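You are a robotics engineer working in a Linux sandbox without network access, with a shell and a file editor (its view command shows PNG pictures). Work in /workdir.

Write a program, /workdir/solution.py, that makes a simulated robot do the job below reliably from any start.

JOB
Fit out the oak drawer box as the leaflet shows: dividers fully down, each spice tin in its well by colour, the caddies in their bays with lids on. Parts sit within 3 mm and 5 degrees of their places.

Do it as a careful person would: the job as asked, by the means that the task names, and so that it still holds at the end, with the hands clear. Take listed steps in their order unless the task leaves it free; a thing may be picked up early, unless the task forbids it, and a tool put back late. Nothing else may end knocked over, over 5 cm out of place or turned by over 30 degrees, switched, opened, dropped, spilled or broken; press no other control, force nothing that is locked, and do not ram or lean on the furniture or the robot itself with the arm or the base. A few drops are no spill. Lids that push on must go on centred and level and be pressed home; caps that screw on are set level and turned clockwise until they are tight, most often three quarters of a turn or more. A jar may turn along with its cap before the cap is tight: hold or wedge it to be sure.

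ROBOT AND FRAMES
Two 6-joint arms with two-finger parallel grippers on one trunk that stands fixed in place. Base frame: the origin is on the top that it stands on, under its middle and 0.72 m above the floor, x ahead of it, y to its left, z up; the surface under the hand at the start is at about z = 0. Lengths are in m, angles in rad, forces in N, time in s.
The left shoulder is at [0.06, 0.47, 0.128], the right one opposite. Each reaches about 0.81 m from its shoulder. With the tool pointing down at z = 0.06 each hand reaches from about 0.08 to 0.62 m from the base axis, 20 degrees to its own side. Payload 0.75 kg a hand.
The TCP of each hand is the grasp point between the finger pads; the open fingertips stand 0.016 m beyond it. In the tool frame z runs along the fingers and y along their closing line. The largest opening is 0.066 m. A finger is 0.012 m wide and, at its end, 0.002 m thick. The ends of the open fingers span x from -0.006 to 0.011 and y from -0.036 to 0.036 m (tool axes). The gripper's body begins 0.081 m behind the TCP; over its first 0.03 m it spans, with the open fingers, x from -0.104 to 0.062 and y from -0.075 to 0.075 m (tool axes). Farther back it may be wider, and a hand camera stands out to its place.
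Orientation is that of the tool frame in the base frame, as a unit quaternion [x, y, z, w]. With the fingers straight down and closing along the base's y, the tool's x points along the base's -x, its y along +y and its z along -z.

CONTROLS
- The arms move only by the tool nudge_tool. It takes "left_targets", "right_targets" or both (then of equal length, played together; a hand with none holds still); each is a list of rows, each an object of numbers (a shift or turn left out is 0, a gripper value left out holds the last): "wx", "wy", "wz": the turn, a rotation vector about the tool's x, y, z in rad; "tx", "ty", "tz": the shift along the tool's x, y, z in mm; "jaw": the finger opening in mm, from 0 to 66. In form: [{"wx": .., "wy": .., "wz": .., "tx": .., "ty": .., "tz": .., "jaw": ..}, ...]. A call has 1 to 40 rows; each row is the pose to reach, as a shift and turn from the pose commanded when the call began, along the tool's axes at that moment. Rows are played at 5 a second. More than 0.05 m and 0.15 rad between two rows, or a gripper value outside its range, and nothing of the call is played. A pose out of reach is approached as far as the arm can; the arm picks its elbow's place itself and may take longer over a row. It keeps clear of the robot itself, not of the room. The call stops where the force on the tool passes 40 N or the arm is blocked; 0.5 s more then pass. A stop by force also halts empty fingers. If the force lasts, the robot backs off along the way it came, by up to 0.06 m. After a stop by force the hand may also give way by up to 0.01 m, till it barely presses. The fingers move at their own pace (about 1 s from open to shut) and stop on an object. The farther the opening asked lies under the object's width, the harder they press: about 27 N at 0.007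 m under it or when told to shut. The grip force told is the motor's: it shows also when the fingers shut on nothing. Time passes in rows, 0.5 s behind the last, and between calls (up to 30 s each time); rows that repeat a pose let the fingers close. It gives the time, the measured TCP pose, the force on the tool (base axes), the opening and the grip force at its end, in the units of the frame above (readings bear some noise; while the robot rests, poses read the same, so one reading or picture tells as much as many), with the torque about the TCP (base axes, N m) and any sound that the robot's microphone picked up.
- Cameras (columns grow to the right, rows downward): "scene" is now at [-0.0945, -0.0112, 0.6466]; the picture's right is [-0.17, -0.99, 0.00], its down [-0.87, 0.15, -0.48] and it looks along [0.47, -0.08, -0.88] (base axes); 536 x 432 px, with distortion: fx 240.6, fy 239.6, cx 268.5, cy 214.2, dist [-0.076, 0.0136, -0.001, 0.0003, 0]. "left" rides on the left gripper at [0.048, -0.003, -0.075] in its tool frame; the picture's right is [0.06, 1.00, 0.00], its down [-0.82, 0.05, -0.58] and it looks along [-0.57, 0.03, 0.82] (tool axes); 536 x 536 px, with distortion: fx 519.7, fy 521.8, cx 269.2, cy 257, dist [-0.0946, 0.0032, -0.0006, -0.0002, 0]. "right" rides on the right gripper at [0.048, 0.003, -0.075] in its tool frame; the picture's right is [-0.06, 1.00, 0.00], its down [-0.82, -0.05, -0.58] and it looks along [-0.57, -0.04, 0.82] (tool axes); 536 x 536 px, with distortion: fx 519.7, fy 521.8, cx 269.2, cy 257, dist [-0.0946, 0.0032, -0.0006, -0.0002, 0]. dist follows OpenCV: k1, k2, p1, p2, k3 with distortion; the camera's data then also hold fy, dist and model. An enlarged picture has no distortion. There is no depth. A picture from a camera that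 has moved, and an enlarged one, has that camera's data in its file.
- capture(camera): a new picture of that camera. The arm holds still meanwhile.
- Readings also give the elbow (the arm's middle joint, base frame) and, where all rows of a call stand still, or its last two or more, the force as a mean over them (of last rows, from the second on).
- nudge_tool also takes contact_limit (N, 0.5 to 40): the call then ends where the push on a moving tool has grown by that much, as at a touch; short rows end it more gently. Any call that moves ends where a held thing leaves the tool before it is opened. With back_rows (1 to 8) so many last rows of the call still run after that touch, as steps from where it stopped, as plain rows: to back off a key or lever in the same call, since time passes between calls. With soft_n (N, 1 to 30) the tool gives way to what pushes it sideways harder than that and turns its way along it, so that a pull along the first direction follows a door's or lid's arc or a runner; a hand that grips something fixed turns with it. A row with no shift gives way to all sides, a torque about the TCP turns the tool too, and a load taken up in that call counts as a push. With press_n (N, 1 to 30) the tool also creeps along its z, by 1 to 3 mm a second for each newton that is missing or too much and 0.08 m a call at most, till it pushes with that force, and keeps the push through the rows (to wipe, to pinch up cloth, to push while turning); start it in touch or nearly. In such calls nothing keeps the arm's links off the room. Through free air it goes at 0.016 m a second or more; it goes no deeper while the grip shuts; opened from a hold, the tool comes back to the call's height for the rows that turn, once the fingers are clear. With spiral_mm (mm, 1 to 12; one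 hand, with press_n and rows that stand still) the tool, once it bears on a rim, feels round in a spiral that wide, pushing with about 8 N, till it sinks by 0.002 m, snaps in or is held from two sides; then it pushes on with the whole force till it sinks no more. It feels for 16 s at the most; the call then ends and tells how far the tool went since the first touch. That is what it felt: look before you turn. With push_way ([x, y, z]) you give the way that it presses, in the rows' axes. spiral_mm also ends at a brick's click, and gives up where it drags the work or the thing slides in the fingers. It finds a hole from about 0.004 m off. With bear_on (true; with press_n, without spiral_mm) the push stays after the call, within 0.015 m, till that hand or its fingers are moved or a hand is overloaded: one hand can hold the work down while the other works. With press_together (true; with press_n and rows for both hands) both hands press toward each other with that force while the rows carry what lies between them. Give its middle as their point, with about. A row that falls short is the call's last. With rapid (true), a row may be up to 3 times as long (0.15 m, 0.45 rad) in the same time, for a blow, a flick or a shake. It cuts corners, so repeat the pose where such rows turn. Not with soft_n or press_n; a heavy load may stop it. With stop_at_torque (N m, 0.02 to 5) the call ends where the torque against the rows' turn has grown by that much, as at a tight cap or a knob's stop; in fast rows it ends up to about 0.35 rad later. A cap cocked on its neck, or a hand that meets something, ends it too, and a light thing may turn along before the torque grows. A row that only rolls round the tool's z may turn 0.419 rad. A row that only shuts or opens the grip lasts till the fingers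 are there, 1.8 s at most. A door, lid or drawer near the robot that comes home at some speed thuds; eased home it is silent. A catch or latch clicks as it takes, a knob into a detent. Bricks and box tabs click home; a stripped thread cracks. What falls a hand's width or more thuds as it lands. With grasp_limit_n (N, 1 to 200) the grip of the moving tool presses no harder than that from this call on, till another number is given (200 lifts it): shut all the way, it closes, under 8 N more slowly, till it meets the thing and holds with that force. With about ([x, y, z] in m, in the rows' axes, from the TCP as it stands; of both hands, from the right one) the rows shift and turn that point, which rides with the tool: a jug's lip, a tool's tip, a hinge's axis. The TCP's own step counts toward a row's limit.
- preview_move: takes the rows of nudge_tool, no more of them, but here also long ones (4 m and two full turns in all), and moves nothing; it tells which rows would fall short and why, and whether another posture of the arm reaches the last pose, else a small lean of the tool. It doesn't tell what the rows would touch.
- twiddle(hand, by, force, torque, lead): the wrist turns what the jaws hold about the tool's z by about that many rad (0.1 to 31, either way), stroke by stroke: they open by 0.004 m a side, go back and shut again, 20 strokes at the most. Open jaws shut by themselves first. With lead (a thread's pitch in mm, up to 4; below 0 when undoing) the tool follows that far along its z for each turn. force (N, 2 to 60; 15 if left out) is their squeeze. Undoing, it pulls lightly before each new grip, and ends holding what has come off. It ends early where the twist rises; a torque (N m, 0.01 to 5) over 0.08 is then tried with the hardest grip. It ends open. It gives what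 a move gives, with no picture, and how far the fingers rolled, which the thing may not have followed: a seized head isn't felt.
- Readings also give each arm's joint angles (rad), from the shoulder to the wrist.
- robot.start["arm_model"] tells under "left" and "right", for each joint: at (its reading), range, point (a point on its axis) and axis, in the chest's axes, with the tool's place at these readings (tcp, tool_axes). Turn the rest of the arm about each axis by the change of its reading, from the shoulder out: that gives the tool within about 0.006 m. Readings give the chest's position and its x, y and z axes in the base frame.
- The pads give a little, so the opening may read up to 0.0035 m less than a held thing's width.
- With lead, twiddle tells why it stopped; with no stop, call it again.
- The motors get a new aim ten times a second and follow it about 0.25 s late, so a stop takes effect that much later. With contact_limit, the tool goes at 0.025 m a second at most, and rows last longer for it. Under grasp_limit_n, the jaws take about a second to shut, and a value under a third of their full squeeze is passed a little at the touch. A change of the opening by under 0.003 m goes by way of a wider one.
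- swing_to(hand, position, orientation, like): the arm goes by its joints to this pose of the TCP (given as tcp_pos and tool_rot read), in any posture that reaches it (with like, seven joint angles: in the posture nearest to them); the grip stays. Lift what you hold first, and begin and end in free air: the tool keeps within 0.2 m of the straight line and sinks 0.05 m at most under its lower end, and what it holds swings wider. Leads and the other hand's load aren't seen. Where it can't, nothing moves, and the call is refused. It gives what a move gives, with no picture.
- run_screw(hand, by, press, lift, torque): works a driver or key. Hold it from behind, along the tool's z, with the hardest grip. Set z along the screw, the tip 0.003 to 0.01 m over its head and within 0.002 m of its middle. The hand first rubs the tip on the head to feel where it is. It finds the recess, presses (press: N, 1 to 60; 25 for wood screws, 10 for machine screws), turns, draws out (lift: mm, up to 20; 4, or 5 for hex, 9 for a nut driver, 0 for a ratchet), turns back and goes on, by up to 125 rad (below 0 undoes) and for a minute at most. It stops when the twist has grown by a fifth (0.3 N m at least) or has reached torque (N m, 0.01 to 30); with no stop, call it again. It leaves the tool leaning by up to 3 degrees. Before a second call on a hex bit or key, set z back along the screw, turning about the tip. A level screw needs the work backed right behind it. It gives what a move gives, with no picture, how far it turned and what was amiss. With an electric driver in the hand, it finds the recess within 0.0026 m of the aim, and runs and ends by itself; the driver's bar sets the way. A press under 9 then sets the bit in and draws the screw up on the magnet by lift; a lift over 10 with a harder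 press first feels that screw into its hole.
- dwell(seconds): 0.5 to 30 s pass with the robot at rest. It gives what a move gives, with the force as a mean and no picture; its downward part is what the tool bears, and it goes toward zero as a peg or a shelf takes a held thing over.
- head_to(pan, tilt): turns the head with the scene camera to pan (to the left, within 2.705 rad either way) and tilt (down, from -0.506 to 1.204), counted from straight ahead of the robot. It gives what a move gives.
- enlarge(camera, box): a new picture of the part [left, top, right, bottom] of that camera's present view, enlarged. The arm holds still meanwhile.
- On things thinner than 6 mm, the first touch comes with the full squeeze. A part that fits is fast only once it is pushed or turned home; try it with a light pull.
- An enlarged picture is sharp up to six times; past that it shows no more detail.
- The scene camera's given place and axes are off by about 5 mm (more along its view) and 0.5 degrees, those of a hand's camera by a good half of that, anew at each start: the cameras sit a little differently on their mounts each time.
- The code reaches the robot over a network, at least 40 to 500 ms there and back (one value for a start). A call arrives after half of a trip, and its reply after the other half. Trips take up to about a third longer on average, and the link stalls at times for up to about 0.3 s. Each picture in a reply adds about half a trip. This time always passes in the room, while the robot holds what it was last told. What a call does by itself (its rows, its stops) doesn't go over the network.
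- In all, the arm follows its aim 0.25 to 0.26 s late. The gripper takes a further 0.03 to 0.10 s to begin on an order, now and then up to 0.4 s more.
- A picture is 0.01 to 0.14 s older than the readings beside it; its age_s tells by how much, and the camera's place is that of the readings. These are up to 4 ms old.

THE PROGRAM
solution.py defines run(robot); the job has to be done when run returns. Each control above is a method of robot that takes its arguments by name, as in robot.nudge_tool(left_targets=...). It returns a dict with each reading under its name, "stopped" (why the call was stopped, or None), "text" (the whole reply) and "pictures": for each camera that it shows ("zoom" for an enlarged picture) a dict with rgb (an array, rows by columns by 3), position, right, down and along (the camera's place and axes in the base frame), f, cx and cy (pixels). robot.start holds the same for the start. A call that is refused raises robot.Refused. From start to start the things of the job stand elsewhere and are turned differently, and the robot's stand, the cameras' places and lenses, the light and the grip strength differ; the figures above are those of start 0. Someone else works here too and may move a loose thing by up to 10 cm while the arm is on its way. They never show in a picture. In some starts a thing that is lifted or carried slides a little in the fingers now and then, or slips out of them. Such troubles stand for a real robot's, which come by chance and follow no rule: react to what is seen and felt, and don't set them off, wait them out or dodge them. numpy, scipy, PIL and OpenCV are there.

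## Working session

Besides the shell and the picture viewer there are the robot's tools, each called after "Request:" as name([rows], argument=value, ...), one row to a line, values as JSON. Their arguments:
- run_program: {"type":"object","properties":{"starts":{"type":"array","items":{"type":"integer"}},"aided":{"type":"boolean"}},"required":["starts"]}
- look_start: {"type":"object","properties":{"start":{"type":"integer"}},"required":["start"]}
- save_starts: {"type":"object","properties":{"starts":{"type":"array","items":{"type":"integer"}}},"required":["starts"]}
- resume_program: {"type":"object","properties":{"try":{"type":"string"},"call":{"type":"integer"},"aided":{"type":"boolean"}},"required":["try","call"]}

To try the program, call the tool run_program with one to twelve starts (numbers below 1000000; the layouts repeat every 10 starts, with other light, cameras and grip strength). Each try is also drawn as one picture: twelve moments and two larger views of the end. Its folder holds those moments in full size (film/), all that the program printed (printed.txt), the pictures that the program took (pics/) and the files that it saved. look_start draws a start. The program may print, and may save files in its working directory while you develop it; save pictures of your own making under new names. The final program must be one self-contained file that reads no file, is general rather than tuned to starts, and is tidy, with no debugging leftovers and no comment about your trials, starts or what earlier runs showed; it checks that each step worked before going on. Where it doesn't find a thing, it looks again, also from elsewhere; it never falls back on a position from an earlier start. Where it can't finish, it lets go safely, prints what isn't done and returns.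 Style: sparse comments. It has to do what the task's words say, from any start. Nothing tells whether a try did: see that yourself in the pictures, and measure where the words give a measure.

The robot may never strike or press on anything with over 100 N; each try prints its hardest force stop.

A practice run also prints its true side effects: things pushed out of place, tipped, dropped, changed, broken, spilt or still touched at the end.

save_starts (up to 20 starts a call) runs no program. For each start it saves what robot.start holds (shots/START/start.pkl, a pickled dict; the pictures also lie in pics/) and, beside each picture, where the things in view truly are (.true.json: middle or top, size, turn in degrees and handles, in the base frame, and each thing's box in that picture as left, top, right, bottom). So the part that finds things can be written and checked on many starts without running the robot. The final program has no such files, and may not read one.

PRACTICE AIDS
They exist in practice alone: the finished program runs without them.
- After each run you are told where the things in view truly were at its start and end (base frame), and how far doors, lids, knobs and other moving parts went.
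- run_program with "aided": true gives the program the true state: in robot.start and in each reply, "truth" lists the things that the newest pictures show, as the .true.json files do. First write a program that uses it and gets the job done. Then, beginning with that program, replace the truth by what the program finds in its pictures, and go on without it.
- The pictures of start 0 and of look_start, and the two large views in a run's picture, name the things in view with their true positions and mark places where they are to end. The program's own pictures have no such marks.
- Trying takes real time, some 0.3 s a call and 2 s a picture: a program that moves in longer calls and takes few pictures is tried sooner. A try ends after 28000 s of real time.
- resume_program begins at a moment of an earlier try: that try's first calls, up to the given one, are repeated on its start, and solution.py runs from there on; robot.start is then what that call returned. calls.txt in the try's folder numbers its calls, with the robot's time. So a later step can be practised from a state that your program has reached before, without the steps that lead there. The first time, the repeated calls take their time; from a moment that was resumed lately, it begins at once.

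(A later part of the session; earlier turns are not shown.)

```bash
cd /workdir && ls && cat build.sh && diff -r src tmp/src_v10 && cmp solution.py tmp/solution_v10.py && wc -l src/*.py && cat exp_sway.py
```

```text
build.sh
crop.py
dev.py
drops.py
edit.py
exp_sway.py
hooks.py
inject.py
lg.sh
mont.py
p2.sh
pics
pre.py
pv.py
rows.py
runs
shots
sm.sh
solution.py
src
start0
tmp
until.py
until1.py
wedge.py
#!/bin/sh
cd /workdir; cat src/*.py $@ > solution.py; python -m pyflakes solution.py 2>/dev/null | grep -v "redefinition\|unused" ; python -c "import ast;ast.parse(open('solution.py').read())"; wc -l solution.py
   137 src/a_geom.py
   367 src/b_vision.py
   149 src/c_parts.py
   179 src/d_find.py
   201 src/e_arm.py
   471 src/f_world.py
   468 src/g_plan.py
   581 src/h_job.py
  2553 total
def _variant(j,arm,thing,stage,amp,step):
    poses=j.hover(arm,thing,stage,(0,0))
    if j.measure(arm,thing,thing.place()): poses=j.hover(arm,thing,stage,(0,0))
    path=[H for A,B in zip(poses,poses[1:]) for H in line(A,B,step*MM)]
    across=thing.place()[:3,0]*amp*MM
    arm.follow([pose(across*math.sin(i*math.pi/3))@H for i,H in enumerate(path)]+poses[-1:]*(amp>0))
    j.sink(arm,thing,poses[-1],stage.gate-3.5)
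    j.measure(arm,thing,thing.place())
    LOG('VAR',thing.kind,amp,step,'ok' if j.height(thing)<stage.gate-2 else 'BLOCKED',_where(j,thing))
_ps=Job.pass_stage
def _ps2(j,arm,thing,stage,attempt):
    if (thing.kind,stage.gate)==TARGET and not _S.get('did'):
        _S['did']=1
        for rep in range(4):
            for amp,step in VARS: _variant(j,arm,thing,stage,amp,step)
        raise _Cap('enough')
    return _ps(j,arm,thing,stage,attempt)
Job.pass_stage=_ps2
VARS=[(0,2),(0,.7),(1.5,.7),(2.5,.7)]
TARGET=('dark',54)
```

```bash
cd /workdir && cat src/h_job.py
```

```text
# ---------------------------------------------------------------- paths

def eased(rows):
    s = np.arange(1, rows + 1) / rows
    return 0.5 * s + 0.25 * (1 - np.cos(math.pi * s))


def line(A, B, step=0.02):
    d = gap(B, A)
    rows = math.ceil(max(np.linalg.norm(d[:3]) / step, np.linalg.norm(d[3:]) / 0.07, 1e-6))
    return [moved(A, d * s) for s in eased(rows)]


def arc(arm, A, B):
    """A level swing about the shoulder that turns the tool the way its wrist allows."""
    qa, qb = arm.joints(A), arm.joints(B)
    if qa is None or qb is None:
        raise Trouble(f"out of the {arm.name} arm's reach")
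    yaw = qb[0] - qa[0] - qb[5] + qa[5]
    yaw += wrap(yaw_of(B @ inv(A)) - yaw)
    tilt = rotvec((rz(-yaw) @ B @ inv(A))[:3, :3])
    wrists = [T[:3, 3] - HAND * T[:3, 2] - SHOULDER[arm.name] for T in (A, B)]
    a, b = [np.array([math.hypot(w[0], w[1]), math.atan2(w[1], w[0]), T[2, 3]]) for w, T in zip(wrists, (A, B))]

    def at(s):
        r, bearing, z = a + (b - a) * s
        R = rz(yaw * s)[:3, :3] @ rot(tilt * s) @ A[:3, :3]
        p = SHOULDER[arm.name] + (r * math.cos(bearing), r * math.sin(bearing), 0) + HAND * R[:, 2]
        return pose((p[0], p[1], z), R)

    steps = np.array([apart(at(s), at(s + 0.1)) for s in np.arange(10) / 10]).max(0) * 10
    return [at(s) for s in eased(max(1, math.ceil(max(steps / (0.022, 0.085)))))]


def inboard(arm, H, allowed=0.0):
    return shift(y=-arm.outward * max(0.0, jutting(arm, H) - allowed)) @ H


def off_pole(arm, H, points):
    """H, shifted forward until the points pass the head's pole with room to spare."""
    x, y, _ = apply(H, points).T
    return shift(max(0.0, (0.1 - np.hypot(np.maximum(0.0, y * arm.outward), 0.05) - x).max())) @ H


def leaned(arm, H, angle):
    """H, turned about the fingertips so that the wrist comes nearer to the shoulder."""
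    tip = apply(H, (PAD_X, 0, TIP))
    axis = np.cross(tip - SHOULDER[arm.name], (0, 0, 1))
    return pose(tip, rot(axis / np.linalg.norm(axis) * angle)) @ pose(-tip) @ H


def off_base(thing):
    """The shift that frees a part which lies against an arm's base."""
    for p in SHOULDER.values():
        T = shift(*-p[:2]) @ thing.at()
        if KEEP_OUT.distance(edge_points(thing.shape, T)).min() < 0:
            return shift(*T[:2, 3] / np.linalg.norm(T[:2, 3]) * 9 * MM, 2 * MM)
    return np.eye(4)


def hinged(spread, thing):
    """Covariance of a held thing's pose from deviations about the fingertips."""
    return pivoted(spread, thing.local[:3, 3] - (PAD_X, 0, 0.6 * TIP), np.eye(3))


# A part goes in by stages, each past a gate: the height (mm) at which it could catch on an edge.
# Waypoints are offsets from its place in the box's axes: x, y, z in mm and a tilt in degrees.
# It passes one edge with room to spare, then leans on that side to pass the opposite one.
Stage = namedtuple("Stage", "gate waypoints look")


def stages(thing):
    kind = thing.kind
    if kind in ("dark", "cross"):
        k = 1 if thing.grasp.T[1, 3] > -5 * MM else -1
        route = [Stage(54, [(0, 1.2 * k, 61.2, 2.2 * k), (0, 1.2 * k, 53.5, 2.2 * k), (0, -1.8 * k, 53, 2.2 * k),
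                            (0, -1.8 * k, 46, 1.0 * k)], True)]
        route += [Stage(19.5, [(0, 0, 22, 0), (0, 0, 14, 0)], False)] * (kind == "cross")
    elif kind == "twin":
        route = [Stage(54, [(1.5, 0, 56.5, 0), (1.5, 0, 49, 0)], True),
                 Stage(40, [(-1.8, 0, 42.5, 0), (-1.8, 0, 35, 0)], True)]
    elif kind == "rack":
        route = [Stage(54, [(-3, 2.5, 62, 2.2), (-3, 2.5, 53.5, 2.2), (-3, -2.5, 53, 2.2), (-3, -2.5, 47, 0.5)], False),
                 Stage(40, [(3, 0, 43, 0), (3, 0, 34, 0)], True)]
    elif kind == "caddy":
        x = 3 * (thing.seat[0, 3] < GROOVES[0] * MM)
        route = [Stage(54, [(x, -3, 58, 0), (x, -3, 47, 0)], False),
                 Stage(40, [(-x, 2.8, 43, 0), (-x, 2.8, 34, 0)], False)]
    elif kind == "tin":
        route = [Stage(22, [(0, 0, 24.5, 0), (0, 0, 17, 0)], False)]
    else:
        route = [Stage(6, [(0, 0, 8.5, 0), (0, 0, 1.5, 0)], True)]
    return route


# ---------------------------------------------------------------- the job

FINGERTIP = np.array([[0, 0, TIP]])
IN_HAND = np.array([2 * MM, 0.5 * MM, 1.5 * MM, 0.02, 0.04, 0.02])
PECKS = [(0, 0)] * 3 + [(0.9, 0.9), (-0.9, -0.9), (0.9, -0.9), (-0.9, 0.9)]


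class Job:
    def __init__(self, robot):
        self.world = World(robot)
        self.box = self.world.box

    def travel(self, arm, B, jaw=None, rest=2):
        """Up to cruising height, across, and down to B."""
        held = self.world.held(arm)
        low = np.r_[corners(held.shape, held.local) if held else FINGERTIP, BODY_POINTS]
        bulk = np.r_[edge_points(held.shape, held.local) if held else low, hand_points(arm.width)]
        A = arm.at()
        clear = off_base(held) @ A if held else A
        height = np.clip(self.world.tallest() + 0.012, CRUISE - 0.01, CRUISE + 0.04)
        up, over = [raised(T, max(0.0, height - apply(T, low)[:, 2].min())) for T in (clear, B)]
        if arm.joints(up) is None:
            up = next((H for H in (leaned(arm, up, a * DEG) for a in range(4, 30, 4)) if strain(arm, H) < math.inf), up)
        allowed = max(jutting(arm, A), jutting(arm, B))
        via = [off_pole(arm, inboard(arm, H, allowed), bulk) for H in arc(arm, up, over)[:-1]]
        across = [H for P, Q in zip([up] + via, via + [over]) for H in (line(P, Q) if apart(P, Q)[0] > 0.032 else [Q])]
        lift = [clear] * (apart(A, clear)[0] > MM).item() + line(clear, up, 0.012)
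        arm.follow(lift + across + line(over, B, 0.012), jaw, rest, rest == 2)

    def park(self, arm):
        """Out of the way, with the hand camera on the box."""
        p = np.array([0.24, SHOULDER[arm.name][1], 0.27])
        bearing = math.atan2(*(self.box.at()[:3, 3] - p)[1::-1])
        H = shift(*p) @ rz(bearing) @ DOWN @ ry(-0.35)
        if max(apart(arm.at(), H)) > 0.05:
            self.travel(arm, H, rest=1)
        if arm.jaw < OPEN and not self.world.held(arm):
            arm.grip(OPEN, 2)

    def vantage(self, arm, swivel, pitch):
        """An easy pose from which the hand camera faces the box, or None."""
        centre = self.box.at()[:3, 3] + (0, 0, 0.03)
        bearing = math.atan2(*(centre - SHOULDER[arm.name])[1::-1])
        for lean, distance in ((0, 0.3), (0.1, 0.32), (0.2, 0.34), (0.3, 0.4)):
            for angle in (swivel, swivel / 2):
                R = rz(bearing + arm.outward * angle) @ DOWN @ ry(-pitch - lean)
                H = shift(*centre) @ R @ pose(-distance * arm.camera[:3, 2] - arm.camera[:3, 3])
                H = raised(H, max(0.0, 0.13 - H[2, 3]))
                if strain(arm, H) < 0.3 and POLE.distance(apply(H, hand_points(OPEN))).min() > 0.03:
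                    return H
        return None

    def visit(self, arm, H, jaw=None):
        """Goes to a viewpoint and tells whether the arm got there."""
        try:
            self.travel(arm, H, jaw)
        except Trouble as trouble:
            print(f"{arm.name} arm: {trouble}")
            return False
        return True

    def calibrate(self, arm):
        """Finds where the hand camera sits and how the joints are off, from a few views of the box."""
        shots = []
        for swivel, pitch, jaw in ((-0.6, 0.3, OPEN), (0.0, 0.1, 0.05), (0.6, 0.3, OPEN)):
            H = self.vantage(arm, swivel, pitch)
            if H is not None and self.visit(arm, H, jaw):
                shots.append((arm.picture(), arm.q, arm.width))
        arm.grip(0.0, 3)  # tells how hard the fingers can squeeze
        self.park(arm)
        shots.append((arm.picture(), arm.q, arm.width))

        def fingers(width):
            return lambda p: [("finger", FINGERS[k], inv(p["camera"]) @ shift(y=k * width / 2), SNUG) for k in (-1, 1)]

        fit = Fit({"camera": Unknown(arm.camera, [2 * MM] * 3 + [0.004] * 3)}, [(p, fingers(w)) for p, _, w in shots])
        if fit.solve(2):
            arm.camera = fit.poses["camera"]
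        good = 0
        for picture, arm.q, arm.width in shots:
            fit = self.world.fit([picture], {arm: arm.spread()}, 3 if good else 8)
            if fit and fit.support()[1] > 0.55:
                self.world.accept(fit)
                good += 1
        return good >= 2

    def look_around(self):
        """Looks for missing things through the hand cameras, and from the head with the arms elsewhere."""
        world = self.world
        for bearing, radius in ((-75, 0.28), (-35, 0.26), (5, 0.2), (35, 0.2)):
            for arm in world.arms:
                if any(t.local is None for t in world.parts if t not in world.dividers) and not world.held(arm):
                    H = shift(*SHOULDER[arm.name][:2], 0.26) @ rz(arm.outward * bearing * DEG) @ shift(radius) @ DOWN
                    if self.visit(arm, inboard(arm, H)):
                        world.find_missing([Overhead(arm.picture())])
                        world.find_missing(world.overview())
        for arm in world.arms:
            self.park(arm)

    def aim(self, arm, thing):
        """Makes sure through the hand camera that the thing lies as planned, and where exactly."""
        world, planned = self.world, thing.at()
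        views = [arm.picture()]
        if thing.ways:
            views.append(world.zoom(corners(thing.shape, planned, 0.02)))
            world.tell_way_up(thing, views)
        fit = world.fit(views, {thing: thing.spread, **world.surroundings(thing, planned, views)}, 2)
        if not fit or fit.quality(thing.name) < (0.33 if thing.troubles else 0.42):
            world.refuted.append((thing.kind, planned))
            raise Lost("it is not where it was")
        others = [t.name for t in world.neighbours(thing, planned)]
        if thing.troubles % 2 == 0 and any(fit.support(name)[0] > 40 and fit.quality(name) < 0.25 for name in others):
            raise Trouble("something near it has moved")
        world.accept(fit)
        if apart(thing.at(), planned)[1] > 0.3:
            raise Trouble("it lies another way up")

    def pick(self, arm, thing, grasp):
        self.world.before = self.world.snapshot()
        height = max(0.03, (0.112 if upright(thing.at()) else 0.1) - (thing.at() @ grasp.T)[2, 3])
        view = before_grip(thing.at(), grasp, height)
        aside = inboard(arm, shift(*(view[:3, :3] @ (0.025, 0, -0.03))[:2]) @ view)
        easy = (strain(arm, aside) < strain(arm, view) + 0.5
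                and clearance(BODY_POINTS, aside, self.world.fixtures) > 0.02)
        view = aside if easy and upright(thing.at()) else view
        thing.missed.append(thing.at() @ grasp.T)
        self.travel(arm, view, OPEN)
        self.aim(arm, thing)
        if thing.origin is None or (thing.parent is None and thing not in self.world.dividers):
            thing.origin = thing.at()
        above, near, H = [before_grip(thing.at(), grasp, h) for h in (height, 0.03, 0)]
        arm.follow(line(arm.at(), above) + line(above, near), grasp.wide)
        arm.settle(near, FINGERTIP, 2 * MM)
        arm.follow(line(near, H, 0.008))
        self.close(arm, thing, grasp)
        thing.missed.clear()

    def close(self, arm, thing, grasp):
        T = thing.at()
        if apart(arm.at(), T @ grasp.T)[0] > 7 * MM:
            raise Trouble("the fingers met something")
        arm.settle(T @ grasp.T, FINGERTIP, 1.2 * MM, 3)
        arm.grip(max(0.0, grasp.width - 12 * MM), 3)
        if not grasp.holds(arm):
            raise Trouble("the grip missed")
        d = gap(inv(arm.at()) @ T @ grasp.T, np.eye(4)) * (1, 0, 1, 0, 1, 0)
        thing.grasp, thing.failures = copy.copy(grasp), 0
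        thing.grasp.T = grasp.T @ grasp.give
        thing.parent, thing.local = arm, moved(np.eye(4), d) @ inv(thing.grasp.T)

    def measure(self, arm, thing, place):
        """Finds hand, held part and box in new pictures of all three cameras; gives these, or None if it cannot."""
        world, other = self.world, self.world.other(arm)
        if arm.width < thing.grasp.width and not thing.grasp.holds(arm):
            raise Dropped("it has left the fingers")
        area = np.r_[corners(thing.shape, thing.at(), 0.04), corners(thing.shape, place, 0.04)]
        close_by = apart(other.at(), thing.at())[0] < 0.2
        views = [arm.picture(), world.zoom(area), other.picture(None if close_by else area)]
        before, best, bar = thing.local, None, 0.33
        for attempt, (slid, pushed, effort) in enumerate(((1, 1, 3), (4, 16, 10), (2, 4, 6))):
            if attempt == 2:
                pads = shift(PAD_X, 0, 0.6 * TIP)
                seeds = [pads @ shift(z=slide) @ ry(pitch * DEG) @ rz(yaw * DEG) @ inv(pads) @ before
                         for pitch in range(-45, 46, 15) for slide in (-0.007, 0, 0.007) for yaw in (-12, 0, 12)]
                world.best_pose(thing, views[:2], seeds, lambda t: hinged(IN_HAND * 3, t))
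            spreads = {arm: arm.spread(), other: other.spread(), thing: hinged(IN_HAND * slid, thing),
                       self.box: level(0.3 * MM * pushed, 0.002 * pushed)}
            if thing.host in world.parts:
                if thing.failures:  # the rack or caddy may be anywhere within its play
                    thing.host.local = thing.host.seat
                spreads[thing.host] = level((0.9 if thing.failures else 0.4) * MM, 0.004)
            fit = world.fit(views, spreads, effort)
            if fit and fit.quality(thing.name) > bar and (fit.support("box")[0] < 60 or fit.quality("box") > 0.45):
                best, bar = fit, fit.quality(thing.name) + 0.05
                if bar > 0.55:
                    break
        thing.local = before
        if best:
            world.accept(best)
            thing.grasp.T = inv(thing.local)
        return best and views

    def sight(self, arm, thing, place):
        views, seen = self.measure(arm, thing, place), thing.local
        if not views:
            thing.failures += 1
            raise Trouble("lost sight of it or of the box")
        if thing.ways and thing in self.world.dividers:
            self.world.tell_way_up(thing, views)
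            if apart(thing.local, seen)[1] > 1:
                thing.grasp.T = inv(thing.local)
                raise Trouble("it is held another way up")
            thing.local = seen

    def height(self, thing):
        """How far (mm) the part's highest end is above where it belongs."""
        feet = corners(thing.shape, np.eye(4))[:4]
        return (apply(thing.at(), feet) - apply(thing.place(), feet))[:, 2].max() / MM

    def wedged(self, thing):
        """Whether a divider has canted in its grooves; pushing on would only turn it in the fingers."""
        low_enough = self.height(thing) < (36 if thing.kind == "twin" else 44)
        return thing in self.world.dividers and low_enough and abs(thing.at()[2, 1]) > 2 * DEG

    def waypoint(self, thing, x, y, z, tilt):
        axes = self.box.at()[:3, :3]
        return moved(thing.place(), np.r_[axes @ (x, y, z) * MM, axes[:, 0] * tilt * DEG]) @ inv(thing.local)

    def sink(self, arm, thing, H, target):
        """Pushes on gently while the part keeps going down."""
        for extra in (2, 4):
            before = self.height(thing)
            if before < target:
                break
            arm.follow([raised(H, -extra * MM)])
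            if self.height(thing) > before - 0.8:
                break

    def hover(self, arm, thing, stage, peck):
        """Lines the part up above a stage's gate and gives the hand's poses through it."""
        poses = [self.waypoint(thing, x + peck[0], y + peck[1], z, tilt) for x, y, z, tilt in stage.waypoints]
        aligned = raised(poses[0], max(0.0, arm.at()[2, 3] - poses[0][2, 3] - 4 * MM))
        arm.follow(line(arm.at(), aligned, 0.006) + line(aligned, poses[0], 0.008))
        arm.settle(poses[0], corners(thing.shape, thing.local)[:4], 1.2 * MM)
        return poses

    def pass_stage(self, arm, thing, stage, attempt):
        poses = self.hover(arm, thing, stage, PECKS[attempt])
        if attempt and self.measure(arm, thing, thing.place()):  # the grip springs back once the load is off
            poses = self.hover(arm, thing, stage, PECKS[attempt])
        arm.follow([H for A, B in zip(poses, poses[1:]) for H in line(A, B, 2 * MM)])
        if thing.kind not in ("tin", "lid"):
            self.sink(arm, thing, poses[-1], stage.gate - 3.5)
        if stage.look or self.height(thing) > stage.gate - 3.2:
            self.measure(arm, thing, thing.place())
        return self.height(thing) < stage.gate - 2

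    def go_home(self, arm, thing):
        home = raised(thing.ideal(), -2.5 * MM) @ inv(thing.local)
        aligned = raised(home, max(0.0, arm.at()[2, 3] - home[2, 3] - 2 * MM))
        arm.follow(line(arm.at(), aligned, 0.003) + line(aligned, home, 0.005))
        self.sink(arm, thing, home, 1.2)
        if thing.kind != "lid":
            self.measure(arm, thing, thing.place())
        return self.height(thing) < (1.8 if thing in self.world.dividers else 3)

    def centre(self, arm, thing):
        """Eases a seated part into the middle of its play."""
        for _ in range(2):
            if math.dist(thing.at()[:2, 3], thing.ideal()[:2, 3]) > 1.2 * MM and self.height(thing) < 3:
                H = thing.ideal() @ inv(thing.local)
                arm.follow([raised(arm.at(), 2 * MM)] + [raised(H, z * MM) for z in (4, 4, 1.5, -0.5)])
                self.measure(arm, thing, thing.place())

    def lower_in(self, arm, thing):
        route = stages(thing)
        x, y, z, tilt = route[0].waypoints[0]
        self.travel(arm, self.waypoint(thing, x, y, 72 if thing.kind == "tin" else z + 12, tilt))
        self.sight(arm, thing, thing.place())
        if not Planner(self.world, thing).still_fits(arm):
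            raise Trouble("it has shifted in the fingers")
        for stage in route:
            if not any(self.pass_stage(arm, thing, stage, i) or self.wedged(thing) for i in range(len(PECKS))):
                thing.failures += 1
                for way in thing.ways[:1]:
                    way[1] -= 8
                raise Trouble("it did not go in")
        for _ in range(3):
            if self.wedged(thing) or self.go_home(arm, thing):
                break
        if thing.kind in ("rack", "tin", "caddy"):
            self.centre(arm, thing)

    def set_down(self, arm, thing, T):
        self.travel(arm, raised(T, 0.025) @ inv(thing.local))
        self.measure(arm, thing, T)
        H = raised(T, -2 * MM) @ inv(thing.local)
        arm.follow(line(arm.at(), raised(H, 0.022), 0.006) + line(raised(H, 0.022), H, 0.005))
        thing.stops += 1
        self.let_go(arm, thing, None)
        if np.abs(thing.local[2, :3]).max() < 0.98:
            raise Lost("it was put down askew")

    def let_go(self, arm, thing, parent):
        arm.follow([arm.at()], rest=0)
        thing.put(thing.at(), parent)
        thing.failures = 0
        arm.grip(thing.grasp.loose, 2)
        self.park(arm)

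    def hand_over(self, thing, giver, meeting, taker, grasp):
        wide = thing.grasp.wide
        self.travel(giver, meeting @ inv(thing.local))
        view = meeting @ grasp.T @ shift(z=-0.05)
        wait = homeward(taker, view, 0.12)
        self.travel(taker, wait, OPEN)
        try:
            taker.follow(line(wait, view))
            self.sight(giver, thing, meeting)
            H = thing.at() @ grasp.T
            near = H @ shift(z=-0.035)
            taker.follow(line(taker.at(), near), grasp.wide)
            taker.follow(line(near, H, 0.008))
            self.close(taker, thing, grasp)
        finally:
            free = giver if thing.parent is taker else taker
            free.grip(wide, 3)
            A = free.at()
            B = A @ shift(z=-0.05)
            free.follow(line(A, B, 0.012) + line(B, homeward(free, B, 0.12)), rest=0)
            self.park(free)

    def stroke(self, thing, strokes):
        """Makes the first of the strokes that is possible, and gives its way."""
        arm, H, (_, way, depth) = Planner(self.world, thing).stroking(strokes)
        above, down = raised(H, 0.02), raised(H, -depth)
        self.travel(arm, above, 0.0)
        arm.settle(above, FINGERTIP, 1.5 * MM)
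        arm.follow(line(above, down, 0.003) + line(down, pose(way) @ down, 0.003))
        self.park(arm)
        return way

    def press(self, thing):
        """Pushes down the higher end of a divider."""
        T = thing.at()
        end = apply(T, (0, 0.08 * np.clip(T[2, 1] / 0.01, -1, 1), 0.04))
        self.stroke(thing, [Stroke(end, np.zeros(3), (8 + 0.7 * min(self.height(thing), 12)) * MM)])

    def drag(self, thing):
        """Slides a fallen part out of a tight place."""
        thing.put(pose(self.stroke(thing, Planner(self.world, thing).drags())) @ thing.at(), thing.parent)

    def check(self, things):
        """Looks whether the parts sit at their places."""
        world = self.world
        views = world.views(np.concatenate([corners(t.shape, t.at(), 0.05) for t in things]))
        for thing in things:
            thing.done, felt, best, bar = False, thing.at(), None, 0.33
            for T, move, rise in ((thing.place(), 1, 0), (felt, 1, 1), (felt, 4, 4)):
                if move == 1 or bar < 0.55:
                    thing.put(T, self.box)
                    spreads = {thing: level(0.8 * MM * move, 0.01 * move, 2 * MM * rise, 0.012 * rise),
                               self.box: level(0.5 * MM * move, 0.003 * move)}
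                    fit = world.fit(views, {**spreads, **{arm: arm.spread() for arm in world.arms}}, 2 * move)
                    if fit and fit.quality(thing.name) > bar:
                        best, bar = fit, fit.quality(thing.name) + 0.04
            if best:
                world.accept(best)
                distance, angle = apart(thing.at(), thing.place())
                thing.done = distance < 2.8 * MM and angle < 4 * DEG and self.height(thing) < 2.2
            if thing.done:
                top = corners(thing.shape, thing.at())[4:].mean(0) - corners(thing.shape, thing.place())[4:].mean(0)
                swivel = wrap(yaw_of(thing.at()) - yaw_of(thing.place()))
                thing.put(moved(thing.place(), np.r_[top[:2], 0, 0, 0, swivel]), self.box)

    def open_goals(self, thing):
        world = self.world
        if thing.kind == "tin":
            well = PLACES["tin"][world.tins.index(thing)]
            goals = [(world.rack, inv(world.rack.seat) @ well)] if world.rack.done else []
        elif thing.kind == "lid":
            goals = [(caddy, shift(z=48 * MM)) for caddy in world.caddies if caddy.done]
        else:
            goals = [(self.box, seat) for seat in PLACES[thing.kind]]
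        taken = [t.at() for t in world.parts if t.done and t.kind == thing.kind]
        return [(host, seat) for host, seat in goals if all(apart(host.at() @ seat, T)[0] > 0.01 for T in taken)]

    def fit_part(self, thing):
        """Takes a part one step on: into its place, or into a better grip."""
        try:
            plan = Planner(self.world, thing).plan(self.open_goals(thing))
        except Stuck:
            if thing.ways and thing.parent not in self.world.arms:
                self.drag(thing)
            raise
        arm, grasp = plan.first
        if thing.parent is not arm:
            self.pick(arm, thing, grasp)
        if plan.meeting is not None:
            self.hand_over(thing, arm, plan.meeting, *plan.last)
            arm = plan.last[0]
        if plan.stop is not None:
            self.set_down(arm, thing, plan.stop)
        if plan.goal is not None:
            thing.host, thing.seat = plan.goal
            self.lower_in(arm, thing)
            self.let_go(arm, thing, self.box)
            self.check([thing])
            for _ in range(3 if thing in self.world.dividers else 0):
                if not thing.done and self.height(thing) < (38 if thing.kind == "twin" else 48):
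                    self.press(thing)
                    self.check([thing])

    def recover(self, thing, trouble):
        world = self.world
        if isinstance(trouble, Dropped):
            thing.put(thing.at())
        for arm in world.arms:
            if not world.held(arm) and arm.jaw < arm.width - MM:
                arm.grip(min(OPEN, arm.width + 8 * MM), 3)
            self.park(arm)
        lost = isinstance(trouble, Lost) and thing.local is not None and thing.parent not in world.arms
        world.refresh(thing if lost else None)
        if thing.local is None:
            self.look_around()

    def complete(self, thing):
        trouble = Lost("it has not been seen") if thing.local is None else None
        patience = 7
        for _ in range(14):
            try:
                if trouble:
                    self.recover(thing, trouble)
                    trouble = None
                if thing.done or thing.local is None or not self.open_goals(thing):
                    return
                self.fit_part(thing)
            except Exception as new_trouble:
                trouble = new_trouble
                print(f"{thing.name}: {trouble}")
                thing.troubles += 1
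                patience -= {Stuck: 1, Blocked: 2}.get(type(trouble), 0)
                if patience <= 0:
                    return

    def begin(self):
        world = self.world
        for x, y in ((0.2, 0.517), (0.3, 0.55), (0.24, 0.45)):
            for arm in world.arms:
                arm.swing(shift(x, y * arm.outward, 0.26) @ DOWN)
            try:
                world.survey()
                break
            except Trouble as trouble:
                print(trouble)
        else:
            raise Trouble("the kit was not found")
        for arm in world.arms:
            if not any(self.calibrate(arm) for _ in range(2)):
                raise Trouble(f"the {arm.name} hand camera did not make out the box")
        self.look_around()

    def in_the_way(self, thing):
        """Whether the later parts cannot go in while this one is not in its place."""
        if thing in self.world.dividers or thing.parent is not None:
            return True
        return thing.last_seen is not None and apart(thing.last_seen[0], self.box.at())[0] < 0.24

    def fit_out(self):
        world = self.world
        for _ in range(3):
            for thing in world.parts:
                self.complete(thing)
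                if not thing.done and self.in_the_way(thing):
                    return
            for group in (world.tins, world.lids):
                if any(t.done for t in group):
                    self.check([t for t in group if t.done])
            if all(t.done for t in world.parts):
                return

    def finish(self):
        """Puts down whatever is still held and clears the hands."""
        for arm in self.world.arms * 3:
            thing = self.world.held(arm)
            try:
                if thing:
                    self.set_down(arm, thing, cheapest(Planner(self.world, thing).by_letting_go(arm, thing.grasp)).stop)
                elif self.box.local is not None:
                    self.park(arm)
            except Exception as trouble:
                print(f"{arm.name} arm: {trouble}")


def run(robot):
    job = Job(robot)
    try:
        job.begin()
        job.fit_out()
    except Exception as trouble:
        print(trouble)
    job.finish()
    left = [t.name for t in job.world.parts if not t.done]
    print("Not done: " + ", ".join(left) if left else "The drawer box is fitted out.")
```

```bash
cd /workdir && for d in runs/037_*; do echo $d; grep VAR $d/log.txt | cut -c1-170; done; cat hooks.py
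```

```text
runs/037_start136
  70 VAR dark 0 2 BLOCKED off(-1.0 -0.3 45.5)(-4.1 0.3 -0.8) est-true(0.6 0.2 0.4)
  80 VAR dark 0 0.7 BLOCKED off(-1.1 -0.2 46.1)(-3.8 0.6 -0.8) est-true(0.6 0.1 0.1)
  89 VAR dark 1.5 0.7 ok off(0.6 0.3 38.5)(-1.3 -0.1 -0.0) est-true(0.1 -0.2 0.5)
  99 VAR dark 2.5 0.7 ok off(0.7 0.4 44.0)(-1.0 -0.5 -0.1) est-true(1.1 -0.3 0.0)
 111 VAR dark 0 2 BLOCKED off(-1.1 -0.2 46.2)(-3.8 0.8 -0.9) est-true(0.7 0.1 0.1)
 121 VAR dark 0 0.7 BLOCKED off(-3.9 -1.5 53.8)(-0.1 1.5 -0.1) est-true(0.1 -0.5 -0.2)
 131 VAR dark 1.5 0.7 ok off(0.6 0.4 44.6)(-1.1 -0.3 -0.1) est-true(1.0 -0.3 -0.4)
 141 VAR dark 2.5 0.7 ok off(0.9 0.5 44.1)(-0.7 -0.2 -0.1) est-true(0.3 -0.3 0.1)
 151 VAR dark 0 2 BLOCKED off(-3.3 -2.1 53.4)(-0.4 1.3 -0.3) est-true(0.7 0.0 0.4)
 163 VAR dark 0 0.7 BLOCKED off(-1.0 -0.2 46.6)(-3.6 0.9 -0.9) est-true(0.8 0.1 0.6)
 172 VAR dark 1.5 0.7 ok off(0.8 0.3 45.0)(-1.2 0.0 -0.1) est-true(0.3 -0.3 0.0)
 183 VAR dark 2.5 0.7 ok off(0.9 0.4 43.9)(-1.1 -0.1 -0.1) est-true(0.3 -0.2 -0.1)
 192 VAR dark 0 2 ok off(0.8 0.4 45.4)(-0.9 -0.2 -0.1) est-true(0.2 -0.2 0.4)
 201 VAR dark 0 0.7 BLOCKED off(-1.0 0.1 47.6)(-3.1 0.7 -0.9) est-true(0.7 0.2 -0.4)
 210 VAR dark 1.5 0.7 BLOCKED off(-0.6 -0.7 44.2)(-4.8 0.3 -0.8) est-true(1.1 0.0 0.2)
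 220 VAR dark 2.5 0.7 ok off(1.0 0.4 43.9)(-0.9 -0.2 -0.1) est-true(0.4 -0.3 -0.1)
runs/037_start149
  90 VAR dark 0 2 BLOCKED off(-1.5 0.2 48.7)(-2.5 0.5 -0.8) est-true(0.7 -0.8 -0.3)
 100 VAR dark 0 0.7 ok off(-0.0 0.4 47.7)(-1.0 0.2 -0.0) est-true(0.1 -0.7 -0.3)
 113 VAR dark 1.5 0.7 ok off(0.5 0.6 44.0)(-0.0 -0.2 -0.1) est-true(0.5 -0.9 0.0)
 124 VAR dark 2.5 0.7 ok off(0.8 0.2 45.1)(-1.3 -0.1 -0.3) est-true(-0.1 -0.6 0.1)
 136 VAR dark 0 2 BLOCKED off(-1.8 0.5 51.7)(-1.1 0.8 -0.8) est-true(0.5 -1.0 -0.3)
 145 VAR dark 0 0.7 ok off(0.1 0.4 47.2)(-1.0 0.2 0.1) est-true(0.3 -0.7 0.2)
 156 VAR dark 1.5 0.7 ok off(0.0 0.5 47.7)(-0.9 0.2 -0.0) est-true(0.2 -0.7 -0.3)
 167 VAR dark 2.5 0.7 ok off(0.3 0.3 45.2)(-1.0 -0.1 -0.0) est-true(0.4 -0.8 0.2)
 178 VAR dark 0 2 ok off(0.2 0.5 46.2)(-0.2 0.1 0.0) est-true(0.3 -0.8 0.2)
 190 VAR dark 0 0.7 BLOCKED off(-1.2 -0.0 47.0)(-3.4 0.7 -0.7) est-true(0.1 -0.6 -0.1)
 201 VAR dark 1.5 0.7 ok off(0.3 0.4 45.8)(-1.3 0.1 0.0) est-true(0.4 -0.6 -0.2)
 213 VAR dark 2.5 0.7 ok off(0.2 0.3 44.6)(-0.9 -0.2 -0.0) est-true(0.3 -0.8 -0.4)
 224 VAR dark 0 2 ok off(0.3 0.4 46.2)(-1.1 -0.2 -0.1) est-true(0.3 -0.7 0.2)
 237 VAR dark 0 0.7 BLOCKED off(-2.1 0.1 47.9)(-3.0 1.0 -1.0) est-true(0.2 -0.7 -0.1)
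 250 VAR dark 1.5 0.7 ok off(0.2 0.5 46.8)(-1.0 0.1 0.0) est-true(0.3 -0.6 -0.2)
 262 VAR dark 2.5 0.7 ok off(0.1 0.5 47.0)(-1.0 -0.1 -0.0) est-true(0.2 -0.7 0.0)
runs/037_start209
  92 VAR dark 0 2 BLOCKED off(-2.0 0.2 48.0)(-2.8 1.0 -1.0) est-true(0.4 -0.7 0.0)
 105 VAR dark 0 0.7 BLOCKED off(-1.9 0.2 47.6)(-3.1 1.1 -1.0) est-true(0.5 -0.6 -0.4)
 116 VAR dark 1.5 0.7 BLOCKED off(0.1 3.4 49.9)(2.0 0.1 0.9) est-true(0.7 -0.9 -0.1)
 127 VAR dark 2.5 0.7 ok off(0.3 0.4 46.7)(-1.4 0.0 -0.1) est-true(0.4 -0.6 -0.3)
 139 VAR dark 0 2 BLOCKED off(-1.3 0.3 49.2)(-2.2 0.7 -0.8) est-true(-0.0 -0.6 0.2)
 151 VAR dark 0 0.7 BLOCKED off(-0.4 3.8 47.8)(3.1 0.1 0.2) est-true(0.3 -0.9 -0.3)
 163 VAR dark 1.5 0.7 ok off(0.4 0.4 46.7)(-1.1 0.3 -0.1) est-true(0.6 -0.7 -0.3)
 173 VAR dark 2.5 0.7 BLOCKED off(-1.8 0.4 49.7)(-2.0 0.7 -1.0) est-true(0.5 -0.9 -0.3)
 185 VAR dark 0 2 BLOCKED off(-1.7 0.1 48.9)(-2.4 0.8 -0.9) est-true(0.6 -0.9 -0.1)
 198 VAR dark 0 0.7 BLOCKED off(-2.3 4.0 49.7)(2.2 0.1 0.2) est-true(0.3 -0.9 -0.3)
 210 VAR dark 1.5 0.7 BLOCKED off(-3.2 0.5 51.3)(-1.2 1.3 -1.6) est-true(0.5 -0.2 0.3)
 223 VAR dark 2.5 0.7 BLOCKED off(-1.9 0.3 49.8)(-2.0 1.0 -1.0) est-true(0.5 -0.9 -0.2)
 235 VAR dark 0 2 BLOCKED off(-1.7 3.7 48.8)(2.7 0.1 0.6) est-true(1.0 -1.3 -0.2)
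 245 VAR dark 0 0.7 BLOCKED off(-1.9 0.3 49.9)(-2.0 0.6 -1.0) est-true(0.4 -0.9 -0.2)
 256 VAR dark 1.5 0.7 BLOCKED off(-2.6 0.5 50.7)(-1.5 1.0 -1.4) est-true(0.7 -1.2 -0.3)
 266 VAR dark 2.5 0.7 BLOCKED off(-2.0 0.4 49.8)(-2.0 0.9 -1.0) est-true(0.4 -0.8 -0.3)
runs/037_start426
  75 VAR dark 0 2 BLOCKED off(-4.0 -1.6 53.7)(-0.1 1.3 -0.0) est-true(1.0 0.5 -0.3)
  85 VAR dark 0 0.7 BLOCKED off(-1.9 3.8 49.4)(2.7 0.3 0.6) est-true(0.7 -0.1 0.4)
  99 VAR dark 1.5 0.7 BLOCKED off(-4.3 -1.7 53.6)(-0.2 1.4 0.1) est-true(0.7 0.4 -0.4)
 108 VAR dark 2.5 0.7 ok off(0.6 0.3 45.3)(-1.3 -0.1 -0.2) est-true(0.0 -0.2 0.2)
 119 VAR dark 0 2 BLOCKED off(-2.2 3.9 48.1)(2.9 0.1 0.2) est-true(0.3 -0.1 0.1)
 129 VAR dark 0 0.7 BLOCKED off(-1.2 -0.4 45.2)(-4.2 0.5 -0.9) est-true(0.5 0.1 0.2)
 140 VAR dark 1.5 0.7 BLOCKED off(-0.0 2.2 46.5)(3.2 -0.4 0.3) est-true(0.3 0.1 0.4)
 149 VAR dark 2.5 0.7 ok off(0.4 0.3 45.1)(-1.4 -0.2 -0.1) est-true(0.8 -0.2 0.1)
 160 VAR dark 0 2 BLOCKED off(-1.6 -0.1 46.8)(-3.4 0.9 -1.0) est-true(0.2 0.1 -0.2)
 174 VAR dark 0 0.7 BLOCKED off(-3.5 -1.7 53.5)(-0.2 1.4 -0.0) est-true(0.5 0.4 0.5)
 185 VAR dark 1.5 0.7 BLOCKED off(-1.8 3.1 49.0)(2.5 0.3 1.0) est-true(0.8 0.3 -0.0)
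 194 VAR dark 2.5 0.7 BLOCKED off(-1.1 -0.3 45.7)(-4.1 0.2 -0.9) est-true(0.5 0.1 -0.3)
 203 VAR dark 0 2 BLOCKED off(-1.8 3.7 49.6)(2.2 0.2 0.5) est-true(0.8 -0.1 -0.4)
 213 VAR dark 0 0.7 BLOCKED off(-2.2 3.0 48.4)(2.8 0.4 1.2) est-true(0.4 0.1 0.4)
 224 VAR dark 1.5 0.7 ok off(0.3 0.3 47.0)(-1.7 -0.2 -0.1) est-true(0.7 -0.1 -0.0)
 235 VAR dark 2.5 0.7 BLOCKED off(-1.1 -0.2 46.3)(-3.7 0.3 -0.9) est-true(0.6 0.1 0.2)


def from_quat(q):
    q = np.asarray(q, float) / np.linalg.norm(q)
    s = np.linalg.norm(q[:3])
    return rot(q[:3] / max(s, 1e-12) * 2 * math.atan2(s, q[3]))




# ======================= development hooks
import time as _t, pickle as _pk, os as _os, traceback as _tb, copy as _cp
np.set_printoptions(precision=1,suppress=True,linewidth=220)
_S=dict(cap=(2800,14),n=0,t0=_t.time(),rt=0,truth={},log=None,world=None,pics=0,calls=0)
def LOG(*a):
    if _S['log'] is None: _S['log']=open('log.txt','w')
    print(f"{_S['calls']:4d}",*a,file=_S['log'],flush=True)
def _f(v,k=1000,p=1): return '('+' '.join(f'{x*k:.{p}f}' for x in np.ravel(v))+')'
def _d(d): return _f(d[:3])+_f(d[3:],1/DEG)
class _Cap(BaseException): pass
class _Rec:
    def __init__(s,r): s.r=r; s.start=r.start; s.Refused=r.Refused
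    def __getattr__(s,n):
        def f(**k):
            r=getattr(s.r,n)(**k); _S['calls']+=1; _S['rt']=r.get('time_s',_S['rt']); _S['pics']+=len(r.get('pictures') or ())
            if _t.time()-_S['t0']>_S['cap'][0] or _S.get('tr',0)>_S['cap'][1]: raise _Cap('dev cap')
            if 'out of reach' in r['text']: LOG('SHORT',[l for l in r['text'].split('\n') if 'out of reach' in l][0][-110:])
            if 'time_s' in r and 'left_ft_force' in r: _S['last']=r
            if r.get('truth'): _S['truth']=r['truth']
            if r.get('stopped'): LOG('STOPPED',r['stopped'])
            for l in r['text'].split('\n'):
                if any(w in l.lower() for w in('sound','heard','click','thud','microph')): LOG('SOUND',l[:150])
            return r
        return f
def _wrap(cls,name,before=None,after=None):
    old=getattr(cls,name)
    def f(self,*a,**k):
        x=before(self,*a,**k) if before else None
        r=old(self,*a,**k)
        if after: after(self,r,x,*a,**k)
        return r
    setattr(cls,name,f)
def _overlay(f):
    ims=[]
    for v,(pic,_) in enumerate(f.views):
        im=np.zeros((536,536,3),np.uint8); im[:pic.height]=pic.rgb
        uv=f.uv+f.normal*(f.J@(f.u-f.origin))[:,None]
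        for p,ok,n in zip(uv[f.view==v],f.agrees[f.view==v],f.names[f.view==v]):
            cv2.circle(im,tuple(np.rint(p).astype(int).tolist()),1,((0,255,0) if n in f.unknowns and n!='box' else (0,200,255)) if ok else (255,0,255),-1)
        ims.append(im)
    im=np.hstack(ims); cv2.putText(im,str(_S['n']),(3,16),0,.6,(255,255,0),2)
    cv2.imwrite(f"f{_S['n']:03d}.jpg",im[...,::-1],[1,88])
def _state(w):
    return dict(things={t.name:(t.parent and t.parent.name,t.local,t.done,t.host and t.host.name,t.seat,t.origin) for t in w.things()},arms={a.name:{k:_cp.deepcopy(getattr(a,k)) for k in('q','width','error','slack','camera')} for a in w.arms},tint=w.tint,head=w.head.cam)
def _pic(p): return dict(png=cv2.imencode('.jpg',p.rgb,[1,97])[1],cam=p.cam,focal=p.focal,centre=p.centre,dist=p.dist,tint=p.tint,carrier=p.carrier and p.carrier.name)
def _fit(w,f,t0,views,spreads,effort=1,**k):
    if len(views)==1 and not views[0].carrier and views[0].focal[0]<620 or _S.get('quiet'): return
    _S['n']+=1
    _pk.dump((_state(w),[_pic(v) for v in views],{x.name:s for x,s in spreads.items()},effort,_S['truth']),open(f"f{_S['n']:03d}.pkl",'wb'))
    if f is None: LOG('   fit',_S['n'],'NONE'); return
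    _overlay(f)
    o=[]
    for n,u in f.unknowns.items():
        d=gap(f.poses[n],u.T)
        o.append(n[:5]+(_d(d) if n!='box' else _f(d[:2])+_f(d[5:],1/DEG))+(''if n in('left','right') else '['+' '.join('%d:%.0f'%(f.support(n,v)[0],100*f.support(n,v)[1]) for v in range(len(views)))+' q%.0f]'%(100*f.quality(n))))
    LOG('   fit',_S['n'],' '.join(o),'%.1fs'%(_t.time()-t0))
_wrap(World,'fit',lambda *a,**k:_t.time(),_fit)
def _follow(a,r,x,path,jaw=None,rest=2,anchor=False,**k):
    if rest and VERBOSE: LOG('   ',a.name[0],'MOVE' if anchor else 'move',len(path),'err',_d(gap(a.at(),path[-1])),'q',_f(a.q-a.joints(path[-1]),p=0),'F',_f(_S['last'][a.name+'_ft_force'],1,0),'w%.1f'%(a.width*1e3))
_wrap(Arm,'follow',None,_follow)
_wrap(Arm,'grip',None,lambda a,r,x,jaw,*k:LOG('   ',a.name[0],'grip %.1f -> %.1f  %.0fN'%(jaw*1e3,a.width*1e3,_S['last'][a.name+'_grip_force'])))
def _gs(hold):
    a,g=hold; tip=apply(g.T,[PAD_X,0,TIP])*1e3; return f"{a.name[0].upper()}({tip[0]:.0f},{tip[1]:.0f},{tip[2]:.0f}|{math.degrees(math.asin(g.T[2,0])):.0f})"
_wrap(Planner,'plan',lambda s,*a:_t.time(),lambda s,r,t0,*a:LOG('PLAN',s.thing.name,_gs(r.first),'' if r.meeting is None else _f(r.meeting[:3,3],p=0)+'%.0f '%(yaw_of(r.meeting)/DEG)+_gs(r.last),'' if r.stop is None else 'STOP'+_f(r.stop[:3,3],p=0),'cost %.1f %.1fs'%(r.cost,_t.time()-t0),'real %.0f robot %.0f'%(_t.time()-_S['t0'],_S['rt'])))
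_wrap(Job,'recover',lambda j,thing,tr:_S.update(tr=_S.get('tr',0)+1) or LOG('TROUBLE',thing.name,repr(tr)[:120] if isinstance(tr,Trouble) else 'BUG('+''.join(_tb.format_exception(tr)),[_f(a.at()[:3,3],p=0) for a in j.world.arms]))
_wrap(Job,'pass_stage',None,lambda j,r,x,arm,thing,st,v:LOG('  STAGE',st.gate,'%d'%v,'ok' if r else 'BLOCKED',_where(j,thing).split('est')[0]))
def _where(j,thing):
    if thing.seat is None or thing.local is None: return ''
    B_=inv(j.box.at()); s='off'+_d(gap(B_@thing.at(),B_@thing.ideal()))
    c=corners(thing.shape,thing.at()).mean(0); T=[t for t in _S['truth'] or () if np.linalg.norm(np.array(t['centre'])-c)<.02 and 'box' not in t['name']]; B=[t for t in _S['truth'] or () if 'box' in t['name']]
    if T and B:
        t=min(T,key=lambda t:np.linalg.norm(np.array(t['centre'])-c)); b=B[0]; G=shift(*b['centre'][:2],.002)@rz(b['yaw']*DEG)@shift(0,-.025)
        s+=' est-true'+_f(apply(B_,c)-apply(inv(G),t['centre']))
    return s
_wrap(Job,'measure',None,lambda j,r,x,arm,thing,*a,**k:LOG('  MEAS',_where(j,thing)))
_wrap(Job,'check',None,lambda j,r,x,things:[LOG('  CHECK',t.name,t.done,_where(j,t)) for t in things])
_wrap(Job,'go_home',None,lambda j,r,x,arm,thing:LOG('  STAGE 0 0,0','ok' if r else 'BLOCKED'))
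_wrap(Job,'press',lambda j,t:LOG('PRESS',t.name))
_wrap(Planner,'stroking',None,lambda p,r,*a:LOG('PLAN STROKE',r[0].name,_f(r[2].point,p=0),_f(r[2].way,p=0),r[2].depth))
def _bp(w,r,x,thing,views,seeds,spread,*a):
    _S['quiet']=False; LOG('  SEARCH',thing.name,len(seeds),_f(corners(thing.shape,thing.at()).mean(0),p=0),'q%.2f'%r); w.fit(views,{thing:spread(thing)},0)
_wrap(World,'best_pose',lambda *a:_S.update(quiet=True),_bp)
def _truth(w):
    o=[]
    for t in _S['truth'] or ():
        d=min(np.linalg.norm(corners(x.shape,x.at()).mean(0)-t['centre']) for x in w.things())
        if d>.016 and 'box' not in t['name']: o.append(t['name']+_f(t['centre'],p=0)+_f(t['foot_top_z'],p=0)+'%.0f'%(d*1e3))
    return ' UNEXPLAINED '+' '.join(o) if o else ''
_wrap(World,'refresh',None,lambda w,r,x,lost=None:LOG('REFRESH',lost and lost.local is not None and _d(gap(lost.at(),np.eye(4))),'missing',[t.name for t in w.parts if t.local is None],_truth(w)))
_wrap(World,'survey',None,lambda w,r,x:LOG('SURVEY',' '.join(t.name[:3]+_f(t.at()[:3,3],p=0) for t in w.things()),'fix',_d(gap(w.head_fix,np.eye(4))),_truth(w)))
VERBOSE=True
_run=run
def run(robot):
    try: _run(_Rec(robot))
    except (Exception,_Cap): LOG(_tb.format_exc()); print(_tb.format_exc()[-30:])
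    print('real %.0f robot %.0f pics %d calls %d'%(_t.time()-_S['t0'],_S['rt'],_S['pics'],_S['calls']))
def _twu(w,r,x,thing,views): LOG('  WAYS',thing.name,[round(v) for _,v in thing.ways],'turned %.0f'%(apart(x,thing.local)[1]/DEG))
_wrap(World,'tell_way_up',lambda w,t,v:t.local,_twu)
_wrap(Job,'wedged',None,lambda j,r,x,t:r and LOG('  STAGE W 0,0 BLOCKED'))
```

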